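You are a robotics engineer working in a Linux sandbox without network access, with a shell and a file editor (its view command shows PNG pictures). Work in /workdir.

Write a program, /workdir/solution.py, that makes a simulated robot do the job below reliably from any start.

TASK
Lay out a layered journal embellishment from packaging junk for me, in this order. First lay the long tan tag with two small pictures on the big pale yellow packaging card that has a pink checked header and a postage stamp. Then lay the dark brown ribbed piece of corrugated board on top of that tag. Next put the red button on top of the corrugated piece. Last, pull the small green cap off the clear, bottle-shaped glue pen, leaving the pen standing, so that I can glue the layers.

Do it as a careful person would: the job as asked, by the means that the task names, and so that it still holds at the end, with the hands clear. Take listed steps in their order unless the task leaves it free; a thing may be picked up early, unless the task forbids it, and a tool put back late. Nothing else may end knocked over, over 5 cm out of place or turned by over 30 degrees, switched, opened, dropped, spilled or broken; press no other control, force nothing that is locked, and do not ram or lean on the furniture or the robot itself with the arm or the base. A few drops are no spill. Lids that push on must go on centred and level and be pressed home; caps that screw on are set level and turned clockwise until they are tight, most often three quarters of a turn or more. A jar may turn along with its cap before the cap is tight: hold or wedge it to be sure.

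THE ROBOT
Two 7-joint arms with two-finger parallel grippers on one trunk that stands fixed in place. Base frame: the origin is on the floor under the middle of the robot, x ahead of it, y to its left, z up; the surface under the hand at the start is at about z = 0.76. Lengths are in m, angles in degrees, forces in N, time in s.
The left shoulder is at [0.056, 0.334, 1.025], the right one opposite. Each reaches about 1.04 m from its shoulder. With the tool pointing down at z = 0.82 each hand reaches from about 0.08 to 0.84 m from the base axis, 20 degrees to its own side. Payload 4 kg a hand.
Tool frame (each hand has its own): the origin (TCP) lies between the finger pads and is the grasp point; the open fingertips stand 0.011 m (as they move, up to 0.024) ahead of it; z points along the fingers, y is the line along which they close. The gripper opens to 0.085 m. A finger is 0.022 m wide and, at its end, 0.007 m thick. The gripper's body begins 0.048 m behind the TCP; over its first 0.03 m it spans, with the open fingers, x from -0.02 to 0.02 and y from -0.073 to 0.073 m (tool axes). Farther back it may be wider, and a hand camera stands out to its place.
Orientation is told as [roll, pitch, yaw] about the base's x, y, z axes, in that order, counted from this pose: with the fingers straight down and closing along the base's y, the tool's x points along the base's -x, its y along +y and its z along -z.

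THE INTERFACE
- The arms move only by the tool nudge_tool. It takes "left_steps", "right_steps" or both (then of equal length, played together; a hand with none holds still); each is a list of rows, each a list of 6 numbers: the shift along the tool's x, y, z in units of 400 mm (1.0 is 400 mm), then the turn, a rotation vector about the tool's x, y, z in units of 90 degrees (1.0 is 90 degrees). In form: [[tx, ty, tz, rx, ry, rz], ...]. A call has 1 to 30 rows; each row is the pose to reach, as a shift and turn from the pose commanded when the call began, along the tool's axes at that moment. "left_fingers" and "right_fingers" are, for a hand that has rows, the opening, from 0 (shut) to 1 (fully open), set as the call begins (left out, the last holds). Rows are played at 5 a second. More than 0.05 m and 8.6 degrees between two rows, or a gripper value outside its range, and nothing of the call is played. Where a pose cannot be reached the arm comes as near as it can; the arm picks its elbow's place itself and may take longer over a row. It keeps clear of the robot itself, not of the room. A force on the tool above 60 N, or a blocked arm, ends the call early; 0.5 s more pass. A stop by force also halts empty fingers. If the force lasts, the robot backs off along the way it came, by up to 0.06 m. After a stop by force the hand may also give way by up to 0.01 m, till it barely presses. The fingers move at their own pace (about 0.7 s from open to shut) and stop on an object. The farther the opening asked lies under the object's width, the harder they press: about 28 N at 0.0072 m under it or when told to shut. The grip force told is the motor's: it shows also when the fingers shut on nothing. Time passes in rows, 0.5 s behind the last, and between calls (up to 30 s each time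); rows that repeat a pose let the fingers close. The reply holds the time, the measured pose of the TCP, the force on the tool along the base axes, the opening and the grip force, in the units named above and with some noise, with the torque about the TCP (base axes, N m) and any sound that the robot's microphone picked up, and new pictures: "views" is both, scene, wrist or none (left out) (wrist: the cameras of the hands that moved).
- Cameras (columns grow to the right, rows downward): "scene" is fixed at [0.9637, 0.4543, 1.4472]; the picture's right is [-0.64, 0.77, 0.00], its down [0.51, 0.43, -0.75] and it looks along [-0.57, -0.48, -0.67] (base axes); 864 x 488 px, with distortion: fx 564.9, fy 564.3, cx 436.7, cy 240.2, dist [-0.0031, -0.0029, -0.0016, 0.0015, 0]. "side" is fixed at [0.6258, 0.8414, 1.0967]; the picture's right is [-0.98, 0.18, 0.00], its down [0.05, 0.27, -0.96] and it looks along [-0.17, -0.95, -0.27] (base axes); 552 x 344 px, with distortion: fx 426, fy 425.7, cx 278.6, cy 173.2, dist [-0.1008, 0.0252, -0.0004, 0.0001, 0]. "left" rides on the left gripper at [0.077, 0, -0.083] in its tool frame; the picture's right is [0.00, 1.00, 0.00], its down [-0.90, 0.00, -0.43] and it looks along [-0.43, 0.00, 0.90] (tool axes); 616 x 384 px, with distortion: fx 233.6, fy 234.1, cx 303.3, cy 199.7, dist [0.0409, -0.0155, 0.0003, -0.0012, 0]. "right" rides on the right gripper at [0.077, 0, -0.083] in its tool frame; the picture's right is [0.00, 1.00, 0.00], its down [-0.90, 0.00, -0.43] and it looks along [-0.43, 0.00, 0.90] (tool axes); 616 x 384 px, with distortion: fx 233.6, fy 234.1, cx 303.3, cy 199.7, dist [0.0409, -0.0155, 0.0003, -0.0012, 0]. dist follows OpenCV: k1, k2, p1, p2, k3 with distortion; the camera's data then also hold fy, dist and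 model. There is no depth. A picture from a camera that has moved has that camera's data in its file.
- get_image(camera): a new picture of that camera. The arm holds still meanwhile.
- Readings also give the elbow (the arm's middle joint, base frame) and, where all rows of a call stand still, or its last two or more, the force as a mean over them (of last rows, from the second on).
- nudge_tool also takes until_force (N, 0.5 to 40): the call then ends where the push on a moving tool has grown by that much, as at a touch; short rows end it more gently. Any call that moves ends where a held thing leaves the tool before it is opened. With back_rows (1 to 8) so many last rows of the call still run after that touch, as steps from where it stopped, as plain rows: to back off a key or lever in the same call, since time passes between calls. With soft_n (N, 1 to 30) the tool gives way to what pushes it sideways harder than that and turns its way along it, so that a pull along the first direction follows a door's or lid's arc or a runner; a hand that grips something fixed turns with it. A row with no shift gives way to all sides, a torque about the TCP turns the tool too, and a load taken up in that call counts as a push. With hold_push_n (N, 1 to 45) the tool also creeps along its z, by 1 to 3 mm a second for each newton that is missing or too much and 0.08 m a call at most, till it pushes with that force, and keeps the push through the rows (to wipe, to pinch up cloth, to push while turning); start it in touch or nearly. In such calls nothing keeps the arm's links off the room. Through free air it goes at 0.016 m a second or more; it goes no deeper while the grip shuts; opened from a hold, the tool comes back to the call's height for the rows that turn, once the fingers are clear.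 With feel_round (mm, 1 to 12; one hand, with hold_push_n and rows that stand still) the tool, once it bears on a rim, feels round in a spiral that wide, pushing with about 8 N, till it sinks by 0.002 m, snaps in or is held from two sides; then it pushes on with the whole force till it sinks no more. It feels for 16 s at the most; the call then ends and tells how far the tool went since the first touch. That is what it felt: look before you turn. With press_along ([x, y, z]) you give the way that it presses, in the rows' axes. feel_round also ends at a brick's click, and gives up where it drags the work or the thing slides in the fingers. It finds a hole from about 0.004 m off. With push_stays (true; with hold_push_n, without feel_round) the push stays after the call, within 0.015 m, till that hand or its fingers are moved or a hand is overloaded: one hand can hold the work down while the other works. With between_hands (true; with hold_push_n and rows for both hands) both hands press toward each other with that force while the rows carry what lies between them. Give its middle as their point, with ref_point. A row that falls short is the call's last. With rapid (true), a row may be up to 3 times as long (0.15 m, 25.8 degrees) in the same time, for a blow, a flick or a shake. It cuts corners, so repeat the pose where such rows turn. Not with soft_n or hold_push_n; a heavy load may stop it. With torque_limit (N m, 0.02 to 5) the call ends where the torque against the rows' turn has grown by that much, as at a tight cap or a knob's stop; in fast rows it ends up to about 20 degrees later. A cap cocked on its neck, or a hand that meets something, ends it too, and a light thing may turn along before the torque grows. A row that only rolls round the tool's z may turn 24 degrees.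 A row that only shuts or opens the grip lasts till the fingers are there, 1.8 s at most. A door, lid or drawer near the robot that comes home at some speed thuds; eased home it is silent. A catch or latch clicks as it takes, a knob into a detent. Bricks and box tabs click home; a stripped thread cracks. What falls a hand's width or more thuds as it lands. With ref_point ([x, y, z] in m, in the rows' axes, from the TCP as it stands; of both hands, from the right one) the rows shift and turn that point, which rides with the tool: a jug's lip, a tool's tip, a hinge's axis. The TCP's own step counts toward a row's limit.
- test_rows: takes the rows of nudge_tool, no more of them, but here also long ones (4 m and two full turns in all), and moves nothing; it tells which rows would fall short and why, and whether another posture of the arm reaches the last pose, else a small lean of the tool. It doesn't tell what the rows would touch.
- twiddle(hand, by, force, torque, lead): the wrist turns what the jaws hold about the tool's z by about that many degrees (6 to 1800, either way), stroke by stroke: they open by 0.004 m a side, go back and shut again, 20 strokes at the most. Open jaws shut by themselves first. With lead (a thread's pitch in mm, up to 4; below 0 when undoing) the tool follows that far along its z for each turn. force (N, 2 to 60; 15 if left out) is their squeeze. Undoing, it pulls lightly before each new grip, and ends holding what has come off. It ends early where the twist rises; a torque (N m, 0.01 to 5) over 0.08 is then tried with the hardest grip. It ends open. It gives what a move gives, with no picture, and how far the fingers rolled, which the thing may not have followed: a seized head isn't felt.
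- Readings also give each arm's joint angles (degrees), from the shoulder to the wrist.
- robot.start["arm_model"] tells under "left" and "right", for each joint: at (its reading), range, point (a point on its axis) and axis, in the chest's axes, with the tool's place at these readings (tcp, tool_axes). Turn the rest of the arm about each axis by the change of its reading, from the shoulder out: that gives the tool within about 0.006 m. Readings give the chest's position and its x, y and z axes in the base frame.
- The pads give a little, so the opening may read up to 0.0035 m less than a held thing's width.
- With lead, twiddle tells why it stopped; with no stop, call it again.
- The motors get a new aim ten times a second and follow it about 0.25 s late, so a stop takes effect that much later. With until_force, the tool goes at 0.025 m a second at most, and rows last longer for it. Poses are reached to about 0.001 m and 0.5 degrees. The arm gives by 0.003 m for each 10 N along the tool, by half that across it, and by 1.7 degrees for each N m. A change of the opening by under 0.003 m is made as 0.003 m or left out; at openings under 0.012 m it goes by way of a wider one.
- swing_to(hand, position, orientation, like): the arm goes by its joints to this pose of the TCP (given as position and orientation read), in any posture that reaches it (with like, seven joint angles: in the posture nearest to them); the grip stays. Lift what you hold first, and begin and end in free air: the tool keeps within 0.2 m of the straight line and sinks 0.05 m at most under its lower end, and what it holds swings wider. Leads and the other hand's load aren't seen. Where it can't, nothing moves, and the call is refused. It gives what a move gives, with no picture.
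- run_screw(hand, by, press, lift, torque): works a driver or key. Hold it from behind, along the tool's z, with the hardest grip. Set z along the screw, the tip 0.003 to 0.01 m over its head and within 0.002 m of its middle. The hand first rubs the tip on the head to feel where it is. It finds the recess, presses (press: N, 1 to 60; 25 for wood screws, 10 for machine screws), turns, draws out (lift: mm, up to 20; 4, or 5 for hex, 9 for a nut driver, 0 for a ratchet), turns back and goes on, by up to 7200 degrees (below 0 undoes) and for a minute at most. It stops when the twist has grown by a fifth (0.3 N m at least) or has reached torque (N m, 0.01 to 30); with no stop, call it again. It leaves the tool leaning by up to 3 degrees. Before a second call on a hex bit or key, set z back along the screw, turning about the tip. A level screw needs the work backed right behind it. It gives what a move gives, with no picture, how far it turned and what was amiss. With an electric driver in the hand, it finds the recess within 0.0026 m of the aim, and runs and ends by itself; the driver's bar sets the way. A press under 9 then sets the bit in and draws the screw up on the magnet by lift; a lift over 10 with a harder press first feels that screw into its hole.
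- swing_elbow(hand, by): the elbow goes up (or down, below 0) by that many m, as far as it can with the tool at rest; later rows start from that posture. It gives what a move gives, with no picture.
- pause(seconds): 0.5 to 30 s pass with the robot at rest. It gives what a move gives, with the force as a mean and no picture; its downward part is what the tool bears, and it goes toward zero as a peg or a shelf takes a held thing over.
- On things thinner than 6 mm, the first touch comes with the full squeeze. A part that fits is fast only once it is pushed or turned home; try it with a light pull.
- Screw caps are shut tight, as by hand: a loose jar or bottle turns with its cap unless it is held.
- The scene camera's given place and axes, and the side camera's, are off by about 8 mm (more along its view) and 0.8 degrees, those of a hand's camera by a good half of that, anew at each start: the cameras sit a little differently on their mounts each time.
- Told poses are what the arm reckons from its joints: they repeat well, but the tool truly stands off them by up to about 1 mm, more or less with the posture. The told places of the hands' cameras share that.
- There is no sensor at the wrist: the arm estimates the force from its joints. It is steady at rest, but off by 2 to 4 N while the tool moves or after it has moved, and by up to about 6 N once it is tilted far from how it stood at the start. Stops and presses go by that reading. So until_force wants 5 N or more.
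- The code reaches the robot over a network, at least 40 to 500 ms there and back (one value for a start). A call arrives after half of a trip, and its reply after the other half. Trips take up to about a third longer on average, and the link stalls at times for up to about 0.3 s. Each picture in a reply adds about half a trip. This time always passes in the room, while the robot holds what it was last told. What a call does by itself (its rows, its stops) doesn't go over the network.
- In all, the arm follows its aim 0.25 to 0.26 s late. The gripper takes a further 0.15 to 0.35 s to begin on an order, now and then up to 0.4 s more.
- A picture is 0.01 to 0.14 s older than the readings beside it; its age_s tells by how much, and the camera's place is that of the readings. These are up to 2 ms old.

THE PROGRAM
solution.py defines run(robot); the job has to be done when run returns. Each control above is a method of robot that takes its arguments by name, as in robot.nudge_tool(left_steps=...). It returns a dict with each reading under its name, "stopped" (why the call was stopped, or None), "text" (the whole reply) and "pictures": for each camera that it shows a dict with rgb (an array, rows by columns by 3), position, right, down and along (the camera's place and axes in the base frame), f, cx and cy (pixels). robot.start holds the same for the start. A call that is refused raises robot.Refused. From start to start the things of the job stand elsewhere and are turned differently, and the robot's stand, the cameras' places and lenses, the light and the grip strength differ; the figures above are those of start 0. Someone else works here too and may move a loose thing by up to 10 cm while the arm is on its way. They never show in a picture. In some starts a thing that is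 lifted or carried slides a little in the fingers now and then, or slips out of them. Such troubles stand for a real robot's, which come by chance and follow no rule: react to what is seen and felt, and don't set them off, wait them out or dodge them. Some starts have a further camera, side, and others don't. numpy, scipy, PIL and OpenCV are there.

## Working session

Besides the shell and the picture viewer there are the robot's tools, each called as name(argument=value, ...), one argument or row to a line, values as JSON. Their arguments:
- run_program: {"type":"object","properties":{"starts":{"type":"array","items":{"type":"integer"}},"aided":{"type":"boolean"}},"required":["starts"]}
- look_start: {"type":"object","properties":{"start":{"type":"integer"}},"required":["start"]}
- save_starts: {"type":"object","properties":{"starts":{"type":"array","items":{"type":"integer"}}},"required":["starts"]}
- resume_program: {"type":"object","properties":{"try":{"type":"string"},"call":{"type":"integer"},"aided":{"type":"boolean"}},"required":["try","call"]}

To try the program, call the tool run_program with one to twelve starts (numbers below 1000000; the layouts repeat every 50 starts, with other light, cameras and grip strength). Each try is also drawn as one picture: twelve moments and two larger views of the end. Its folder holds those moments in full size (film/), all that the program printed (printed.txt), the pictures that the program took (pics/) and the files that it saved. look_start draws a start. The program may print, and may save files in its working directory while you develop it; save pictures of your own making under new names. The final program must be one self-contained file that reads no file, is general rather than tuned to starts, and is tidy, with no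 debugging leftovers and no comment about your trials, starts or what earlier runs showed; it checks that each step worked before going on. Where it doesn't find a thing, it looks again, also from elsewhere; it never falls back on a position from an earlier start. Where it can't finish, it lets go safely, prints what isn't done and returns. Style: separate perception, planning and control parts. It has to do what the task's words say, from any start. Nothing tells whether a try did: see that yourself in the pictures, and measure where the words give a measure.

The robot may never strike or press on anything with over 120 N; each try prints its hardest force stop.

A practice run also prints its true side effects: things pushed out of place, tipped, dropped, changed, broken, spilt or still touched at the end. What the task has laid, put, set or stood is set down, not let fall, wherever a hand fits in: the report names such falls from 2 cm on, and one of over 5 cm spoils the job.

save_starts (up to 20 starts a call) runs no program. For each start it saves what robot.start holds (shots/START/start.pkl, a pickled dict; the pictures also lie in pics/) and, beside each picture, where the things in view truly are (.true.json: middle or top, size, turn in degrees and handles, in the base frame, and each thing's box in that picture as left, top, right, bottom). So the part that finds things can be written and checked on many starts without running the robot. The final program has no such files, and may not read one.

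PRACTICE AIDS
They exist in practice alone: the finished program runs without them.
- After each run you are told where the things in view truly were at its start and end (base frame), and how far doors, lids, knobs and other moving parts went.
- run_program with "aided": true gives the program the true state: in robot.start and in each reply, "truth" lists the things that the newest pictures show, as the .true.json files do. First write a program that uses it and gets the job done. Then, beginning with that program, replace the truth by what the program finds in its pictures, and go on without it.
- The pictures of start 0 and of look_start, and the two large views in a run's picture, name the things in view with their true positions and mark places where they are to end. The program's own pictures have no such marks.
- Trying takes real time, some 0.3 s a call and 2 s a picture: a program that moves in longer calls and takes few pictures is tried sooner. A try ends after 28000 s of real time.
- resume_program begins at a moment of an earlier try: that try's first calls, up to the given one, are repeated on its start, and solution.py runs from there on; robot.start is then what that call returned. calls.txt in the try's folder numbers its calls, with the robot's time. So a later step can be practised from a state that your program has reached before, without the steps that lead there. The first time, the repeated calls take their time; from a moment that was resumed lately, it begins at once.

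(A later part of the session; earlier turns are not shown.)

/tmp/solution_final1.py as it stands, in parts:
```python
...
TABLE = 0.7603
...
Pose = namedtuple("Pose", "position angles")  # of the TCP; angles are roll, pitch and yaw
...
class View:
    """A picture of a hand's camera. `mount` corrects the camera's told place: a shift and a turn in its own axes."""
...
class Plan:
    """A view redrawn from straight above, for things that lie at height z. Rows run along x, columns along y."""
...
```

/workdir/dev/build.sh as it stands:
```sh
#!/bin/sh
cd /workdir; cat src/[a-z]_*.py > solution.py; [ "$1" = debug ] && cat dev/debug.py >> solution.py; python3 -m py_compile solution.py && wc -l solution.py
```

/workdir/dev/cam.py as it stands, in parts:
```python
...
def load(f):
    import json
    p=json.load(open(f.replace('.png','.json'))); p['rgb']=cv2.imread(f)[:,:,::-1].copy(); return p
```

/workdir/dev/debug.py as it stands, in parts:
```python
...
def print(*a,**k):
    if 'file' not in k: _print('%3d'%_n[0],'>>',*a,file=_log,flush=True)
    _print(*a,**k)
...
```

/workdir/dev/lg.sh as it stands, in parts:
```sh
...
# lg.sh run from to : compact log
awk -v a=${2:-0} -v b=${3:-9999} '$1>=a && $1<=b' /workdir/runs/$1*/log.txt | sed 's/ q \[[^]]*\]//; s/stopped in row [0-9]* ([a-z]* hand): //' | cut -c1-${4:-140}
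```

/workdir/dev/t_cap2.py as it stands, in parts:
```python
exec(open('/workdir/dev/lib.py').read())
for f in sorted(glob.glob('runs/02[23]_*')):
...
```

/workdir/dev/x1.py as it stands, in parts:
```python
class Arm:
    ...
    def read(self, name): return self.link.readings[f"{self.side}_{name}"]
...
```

View /tmp/o.png

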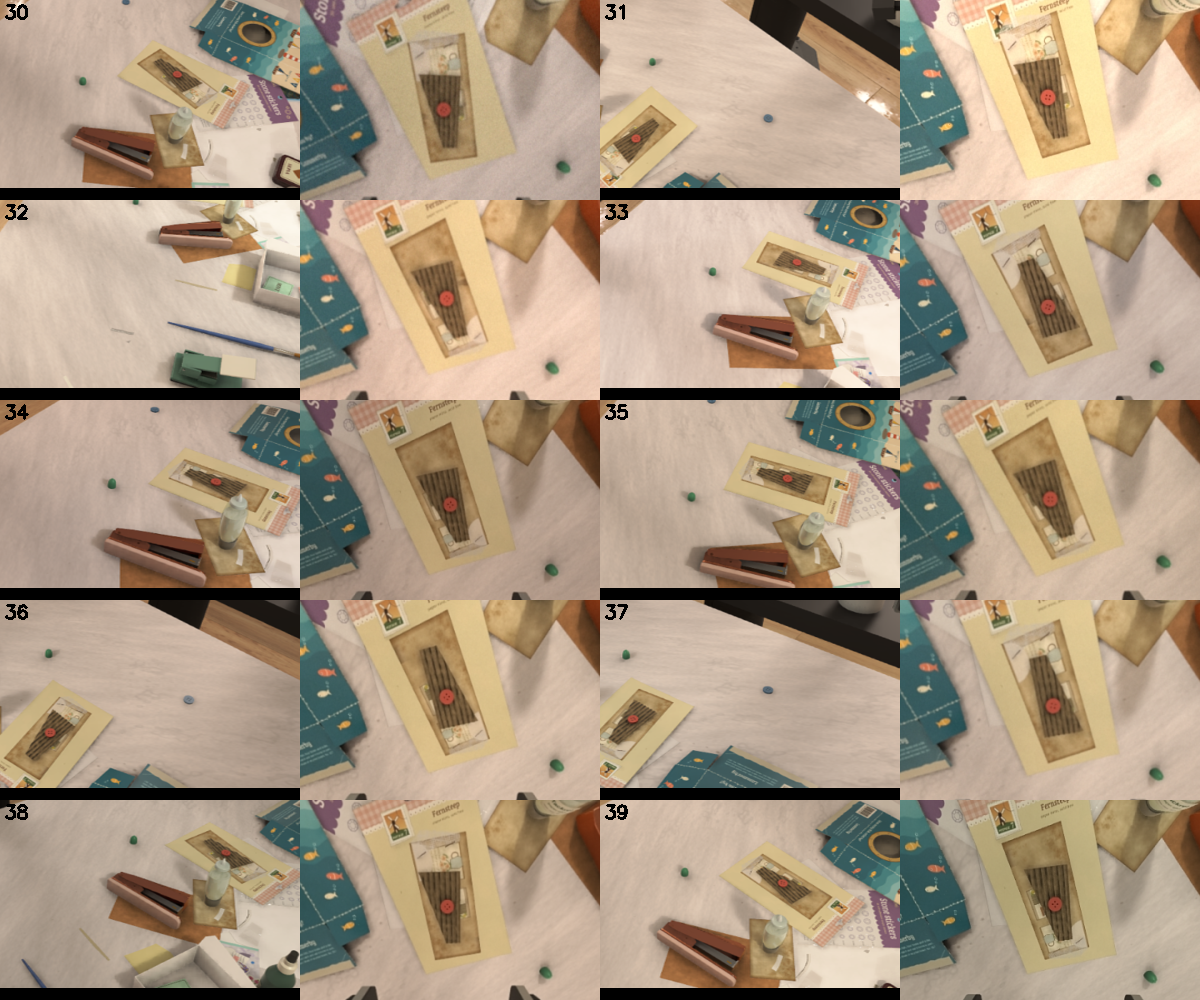

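```bash
cd /workdir; cat > /tmp/v.py <<'P'
exec(open('/workdir/dev/lib.py').read())
d='/workdir/runs/048_start30'
ims=[]
for f in sorted(glob.glob(d+'/pics/*_left.png')):
    n=int(f.split('/')[-1][:3])
    if n<100 or n>250: continue
    j=json.load(open(f[:-4]+'.json')); j['rgb']=cv2.imread(f)[...,::-1].copy()
    v=View(j,Pose(np.array([0,0,5.]),np.zeros(3)),0.085,np.zeros(6)); v.unhidden=np.ones(j['rgb'].shape[:2],np.uint8)
    pl=Plan(v,np.array([0.76,0.095,TABLE]),0.125,TABLE+0.002,0.001)
    if pl.seen.mean()<0.5: continue
    im=pl.rgb[...,::-1].copy()[::-1,::-1].copy(); cv2.putText(im,str(n),(4,18),0,0.6,(0,0,255),2); cv2.line(im,(125+62,0),(125+62,250),(255,0,0),1); ims.append(im)
print(len(ims))
while len(ims)%5: ims.append(ims[0]*0)
cv2.imwrite('/tmp/o.png',np.vstack([np.hstack(ims[i:i+5]) for i in range(0,len(ims),5)]))
P
python3 /tmp/v.py; grep -n "left the tool" runs/048_start30/calls.txt | cut -c1-200; head -3 runs/048_start30/calls.txt | cut -c1-200
```

```text
14
1 4.2 s swing_to
2 8.1 s swing_to
3 10.4 s nudge_tool
```

View /tmp/o.png

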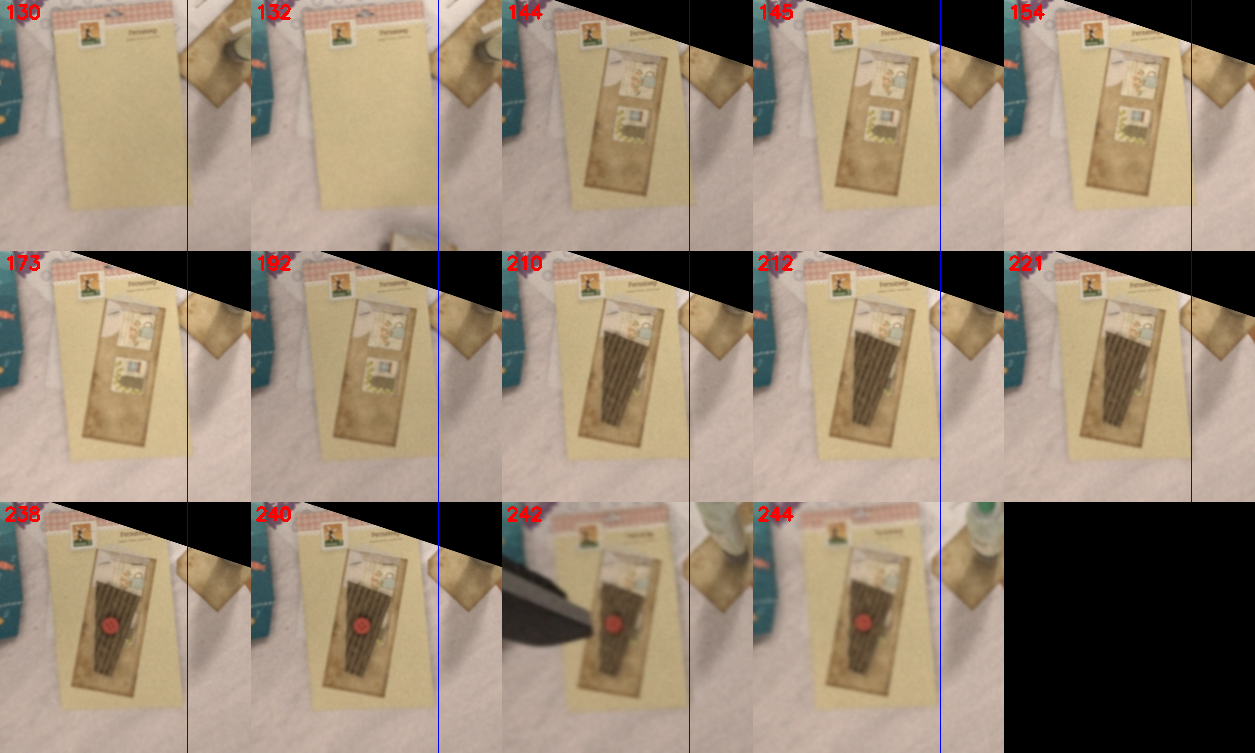

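```bash
cd /workdir; dev/build.sh debug
```

```text
1628 solution.py
```

run_program(
  starts=[30],
  aided=true,
)

```text
start 30: the program ran to its end; ended at 380 s after 174 calls; force stops 0; side effects: none; picture: runs/049_start30/film.png
truly, at the start (base frame, m): finished kraft tag middle [0.58, -0.153, 0.761], turned -93.0 degrees; cream hang card with a checked header middle [0.777, 0.095, 0.762], turned -85.0 degrees; piece of inked corrugated board middle [0.472, 0.042, 0.761], turned 143.0 degrees; red button middle [0.579, 0.03, 0.761], turned 16.0 degrees; glue pen middle [0.836, -0.018, 0.818], turned -116.0 degrees; strip of white gauze middle [0.695, -0.33, 0.761], its own corners [[0.673, -0.26, 0.761], [0.681, -0.405, 0.76], [0.717, -0.402, 0.76], [0.707, -0.256, 0.762]], 96% lying open; blue button middle [0.565, 0.22, 0.761], turned -90.0 degrees; rose-gold stapler middle [0.779, -0.111, 0.774], turned 13.0 degrees; staple magazine middle [0.777, -0.1, 0.774], turned to -0.0 degrees (shut 0.0, open 4.0); strip of peeled liner middle [0.8, -0.23, 0.76], turned -90.0 degrees; stapler arm middle [0.78, -0.078, 0.774], turned to -0.0 degrees (shut 0.0, open 7.0); short white slip of paper middle [0.65, -0.5, 0.76], its own corners [[0.641, -0.489, 0.76], [0.658, -0.511, 0.76], [0.662, -0.508, 0.76], [0.662, -0.508, 0.76]], 100% lying open; cap of the glue pen middle [0.835, -0.019, 0.871], turned -116.0 degrees; brown kraft card middle [0.81, -0.089, 0.76], turned -56.0 degrees
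truly, at the end (base frame, m): finished kraft tag middle [0.765, 0.092, 0.763], turned 8.0 degrees; cream hang card with a checked header middle [0.777, 0.095, 0.762], turned -85.0 degrees; piece of inked corrugated board middle [0.757, 0.085, 0.764], turned 109.0 degrees; red button middle [0.759, 0.093, 0.767], turned 54.0 degrees; glue pen middle [0.836, -0.018, 0.818], turned -116.0 degrees; short white slip of paper middle [0.65, -0.5, 0.76], its own corners [[0.641, -0.489, 0.76], [0.658, -0.511, 0.76], [0.662, -0.508, 0.76], [0.662, -0.508, 0.76]], 100% lying open; blue button middle [0.565, 0.22, 0.761], turned -90.0 degrees; barcode flap of the game carton middle [0.739, 0.302, 0.771], turned to -0.6 degrees (shut -5.0, open 150.0); blank manila tag middle [0.76, 0.5, 0.76], turned -84.0 degrees; long white offcut middle [0.774, 0.386, 0.76], turned -89.0 degrees
truly, parts that move: staple magazine turns from 0 (shut) to 4 (open) degrees: -0 at the start, -0 to -0 on the way, -0 at the end; stapler arm turns from 0 (shut) to 7 (open) degrees: -0 at the start, -0 to -0 on the way, -0 at the end; barcode flap of the game carton turns from -5 (shut) to 150 (open) degrees: -0 at the start, -0.6 to -0 on the way, -0.6 at the end; punch lever turns from 0 (shut) to 22 (open) degrees: -0 at the start, -0 to -0 on the way, -0 at the end; blue side tab of the game carton turns from -5 (shut) to 150 (open) degrees: -0 at the start, -0.3 to -0 on the way, -0.3 at the end; narrow dust flap of the white box turns from 155 (shut) to 0 (open) degrees: -0 at the start, -0 to -0 on the way, -0 at the end
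Done: looking over the table.
Done: laying the tag on the card.
Done: laying the corrugated piece on the tag.
Done: putting the red button on the piece.
Done: pulling the cap off the glue pen.
Done: setting the cap down.
Done: checking the layers and clearing the hands.
```

```bash
cd /workdir; dev/build.sh; grep -E "<put<|~ cream|carry_tag|put_tag|slide" runs/049_start30/log.txt | sed 's/ q \[[^]]*\]//; s/stopped in row [0-9]* ([a-z]* hand): //' | cut -c1-135
```

```text
1557 solution.py
 62 t166 move<travel<carry_tag l [0.7249, 0.167, 0.9548] [0, 3, 180] Fz 0.0 w 0.0851 0.1 
 64 t170 move<carry_tag<lay_tag r [0.5098, 0.061, 0.8342] [-70, 0, 96] Fz 2.4 w 0.0008 35.4 
 65    slide [8.8 3.  0. ]
 66 t174 move<carry_tag<lay_tag r [0.6867, 0.0757, 0.8346] [-70, 0, 95] Fz 2.1 w 0.0008 35.5 
 67 t175 move<put_tag<lay_tag r [0.6845, 0.0765, 0.815] [-70, 0, 95] Fz 2.8 w 0.0008 35.4 
 68 t177 set_fingers<put_tag<lay_tag r [0.6846, 0.0765, 0.8154] [-70, 0, 95] Fz 2.6 w 0.0199 0.2 
 69 t180 put_tag<lay_tag<attempt r [0.6865, 0.0756, 0.7927] [-50, 0, 96] Fz 2.9 w 0.0199 0.1 
 70 t183 move<put_tag<lay_tag r [0.6508, 0.0723, 0.7931] [-50, 0, 96] Fz 0.5 w 0.0199 0.2 
 71 t184 move<put_tag<lay_tag r [0.5999, 0.0676, 0.8723] [-50, 0, 96] Fz 0.3 w 0.0199 0.0 
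 95 t236 touch_down<put<stack l [0.7607, 0.0957, 0.7928] [0, 6, -173] Fz 0.8 w 0.0391 24.1 
 96 t238 touch_down<put<stack l [0.7596, 0.0947, 0.7866] [0, 6, -173] Fz 2.9 w 0.0391 23.7 
 97 t239 set_fingers<put<stack l [0.7595, 0.0947, 0.7865] [0, 6, -173] Fz 1.3 w 0.0496 0.0 
121 t287 touch_down<put<stack l [0.7567, 0.0958, 0.7982] [0, 6, -173] Fz -0.4 w 0.0156 31.1 
122 t288 touch_down<put<stack l [0.7573, 0.0952, 0.7901] [0, 6, -172] Fz 2.2 w 0.0156 31.2 
123 t290 set_fingers<put<stack l [0.7572, 0.0951, 0.7895] [0, 6, -172] Fz 2.3 w 0.0264 0.1 
```

```bash
cd /workdir; sed -n '228,238p' runs/048_start30/calls.txt; cat > solution.py <<'P'
import numpy as np
def show(tag,r):
    t={x['name']:x for x in r.get('truth') or []}
    print(tag,r['left_position'],r['left_orientation'],r['left_wrist_force'],r['left_grip_width'],[(k[:9],t[k]['centre']) for k in t if k.startswith(('cream','red b','finished'))])
def run(robot):
    show('start',robot.start)
    r=robot.get_image(camera='left'); show('look',r)
    w=robot.start['left_grip_width']
    r=robot.nudge_tool(left_steps=[[0]*6]*2,left_fingers=(w+0.011)/0.085,views='wrist'); show('opened',r)
P
```

```text
228 512.4 s get_image
229 515.7 s nudge_tool
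230 517.4 s nudge_tool
231 519.5 s nudge_tool
232 521.1 s nudge_tool
233 523.2 s nudge_tool
234 524.7 s nudge_tool
235 526.4 s nudge_tool
236 527.7 s nudge_tool
237 527.9 s get_image
238 531.5 s nudge_tool
```

resume_program(
  try="048_start30",
  call=234,
  aided=true,
)

```text
start 30: the program crashed; ended at 525 s after 1 calls; force stops 0; side effects: none; picture: runs/050_start30/film.png
truly, at the start (base frame, m): finished kraft tag middle [0.58, -0.153, 0.761], turned -93.0 degrees; cream hang card with a checked header middle [0.777, 0.095, 0.762], turned -85.0 degrees; piece of inked corrugated board middle [0.472, 0.042, 0.761], turned 143.0 degrees; red button middle [0.579, 0.03, 0.761], turned 16.0 degrees; glue pen middle [0.836, -0.018, 0.818], turned -116.0 degrees; strip of white gauze middle [0.695, -0.33, 0.761], its own corners [[0.673, -0.26, 0.761], [0.681, -0.405, 0.76], [0.717, -0.402, 0.76], [0.707, -0.256, 0.762]], 96% lying open; blue button middle [0.565, 0.22, 0.761], turned -90.0 degrees; rose-gold stapler middle [0.779, -0.111, 0.774], turned 13.0 degrees; staple magazine middle [0.777, -0.1, 0.774], turned to -0.0 degrees (shut 0.0, open 4.0); strip of peeled liner middle [0.8, -0.23, 0.76], turned -90.0 degrees; stapler arm middle [0.78, -0.078, 0.774], turned to -0.0 degrees (shut 0.0, open 7.0); short white slip of paper middle [0.65, -0.5, 0.76], its own corners [[0.641, -0.489, 0.76], [0.658, -0.511, 0.76], [0.662, -0.508, 0.76], [0.662, -0.508, 0.76]], 100% lying open; cap of the glue pen middle [0.835, -0.019, 0.871], turned -116.0 degrees; brown kraft card middle [0.81, -0.089, 0.76], turned -56.0 degrees
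truly, at the end (base frame, m): finished kraft tag middle [0.769, 0.104, 0.763], turned -10.0 degrees; cream hang card with a checked header middle [0.778, 0.104, 0.762], turned -85.0 degrees; piece of inked corrugated board middle [0.76, 0.101, 0.764], turned 91.0 degrees; red button middle [0.764, 0.107, 0.767], turned 34.0 degrees; glue pen middle [0.836, -0.017, 0.817], turned -116.0 degrees; aged tan card middle [0.838, -0.014, 0.76], turned -134.0 degrees; cap of the glue pen middle [0.641, -0.02, 0.769], turned -118.0 degrees; strip of tape backing middle [0.861, -0.026, 0.761], its own corners [[0.852, -0.015, 0.762], [0.863, -0.041, 0.762], [0.87, -0.039, 0.762], [0.858, -0.011, 0.762]], 100% lying open; thin torn strip middle [0.892, 0.001, 0.76], its own corners [[0.879, 0.02, 0.76], [0.896, -0.023, 0.76], [0.899, -0.023, 0.76], [0.897, 0.003, 0.76]], 100% lying open; stapler arm middle [0.78, -0.078, 0.774], turned to -0.0 degrees (shut 0.0, open 7.0); brown kraft card middle [0.81, -0.089, 0.76], turned -56.0 degrees; scrap of clear film middle [0.917, -0.014, 0.761], its own corners [[0.901, 0.004, 0.761], [0.91, -0.037, 0.761], [0.939, -0.03, 0.761], [0.92, 0.006, 0.761]], 100% lying open; angular white scrap middle [0.913, -0.052, 0.76], turned -71.0 degrees; staple magazine middle [0.777, -0.1, 0.774], turned to -0.0 degrees (shut 0.0, open 4.0); rose-gold stapler middle [0.779, -0.111, 0.774], turned 13.0 degrees; small postmarked scrap middle [0.921, -0.082, 0.761], turned -76.0 degrees
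truly, parts that move: staple magazine turns from 0 (shut) to 4 (open) degrees: -0 at the start, -0 to -0 on the way, -0 at the end; stapler arm turns from 0 (shut) to 7 (open) degrees: -0 at the start, -0 to -0 on the way, -0 at the end; barcode flap of the game carton turns from -5 (shut) to 150 (open) degrees: -0 at the start, -0.3 to -0 on the way, -0.3 at the end; punch lever turns from 0 (shut) to 22 (open) degrees: -0 at the start, -0 to -0 on the way, -0 at the end; blue side tab of the game carton turns from -5 (shut) to 150 (open) degrees: -0 at the start, -0.1 to -0 on the way, -0.1 at the end; narrow dust flap of the white box turns from 155 (shut) to 0 (open) degrees: -0 at the start, -0 to -0 on the way, -0 at the end
start [0.6189, 0.0103, 0.8441] [-0.1, 45.0, 125.0] [-0.5, -3.3, -1.6] 0.03 [('finished ', [0.769, 0.104, 0.763]), ('cream han', [0.778, 0.104, 0.762]), ('red butto', [0.764, 0.107, 0.767])]
Traceback (most recent call last):
  File "solution.py", line 7, in run
    r=robot.get_image(camera='left'); show('look',r)
                                      ~~~~^^^^^^^^^^
  File "solution.py", line 4, in show
    print(tag,r['left_position'],r['left_orientation'],r['left_wrist_force'],r['left_grip_width'],[(k[:9],t[k]['centre']) for k in t if k.startswith(('cream','red b','finished'))])
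              ~^^^^^^^^^^^^^^^^^
KeyError: 'left_position'
```

```bash
cd /workdir; dev/build.sh; md5sum solution.py
```

```text
1557 solution.py
1a6ff9db62938250d8ad9e7936f698fb  solution.py
```

```bash
cd /workdir; python3 - <<'P'
import glob
c=[l.split()[0] for l in open('runs/048_start30/calls.txt') if 'get_image' in l]
p=[f.split('/')[-1][:3] for f in sorted(glob.glob('runs/048_start30/pics/*.png')) if not f.split('/')[-1].startswith('000')]
print(len(c),len(p)); print([(a,b) for a,b in zip(p,c) if 205<int(a)<242])
P
sed -n '196,208p' runs/048_start30/calls.txt; grep -n "" runs/048_start30/printed.txt | head -5; ls runs/048_start30
```

```text
65 65
[('210', '176'), ('212', '178'), ('216', '182'), ('221', '186'), ('223', '188'), ('238', '202'), ('240', '204')]
196 457.7 s nudge_tool
197 458.6 s nudge_tool
198 460.3 s nudge_tool
199 461.8 s nudge_tool
200 463.5 s nudge_tool
201 466.1 s nudge_tool
202 466.3 s get_image
203 467.9 s nudge_tool
204 468.1 s get_image
205 474.4 s nudge_tool
206 474.7 s get_image
207 476.5 s nudge_tool
208 476.7 s get_image
1:Done: looking over the table.
2:Trouble: the tag is no longer where it was.
3:Done: laying the tag on the card.
4:Trouble: the left hand fell short: stopped in row 4 (left hand): the held thing left the tool; the commanded pose is now the measured one.
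5:Trouble: the left hand fell short: stopped in row 4 (left hand): the held thing left the tool; the commanded pose is now the measured one.
calls.txt
film
film.png
pics
printed.txt
solution.py
```

```bash
cd /workdir; md5sum solution.py; wc -l solution.py; ls runs | tail -15; cat dev/ends.py
```

```text
1a6ff9db62938250d8ad9e7936f698fb  solution.py
1557 solution.py
047_start76
047_start78
047_start79
048_start30
048_start31
048_start32
048_start33
048_start34
048_start35
048_start36
048_start37
048_start38
048_start39
049_start30
050_start30
import sys,glob,cv2,json,numpy as np
rows=[]
for d in sorted(glob.glob('/workdir/runs/%s_start*'%sys.argv[1])):
    f=sorted(glob.glob(d+'/film/*'))
    f=[x for x in f if x.endswith(('png','jpg')) and 'scene' in x] or f
    sc=cv2.imread(f[-1]); P=sorted(glob.glob(d+'/pics/*.png'))
    h,w=sc.shape[:2]; a=cv2.resize(sc[int(h*.48):int(h*.98),int(w*.42):int(w*.84)],(300,200),interpolation=cv2.INTER_CUBIC)
    top=cv2.imread(P[-1]); b=cv2.resize(top[10:250,125:485],(300,200),interpolation=cv2.INTER_AREA)
    im=np.hstack([a,b]); cv2.putText(im,d.split('start')[-1],(4,18),0,0.6,(0,0,0),2); rows.append(im)
while len(rows)%2: rows.append(rows[0]*0)
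cv2.imwrite('/tmp/o.png',np.vstack([np.hstack(rows[i:i+2]) for i in range(0,len(rows),2)]))
```

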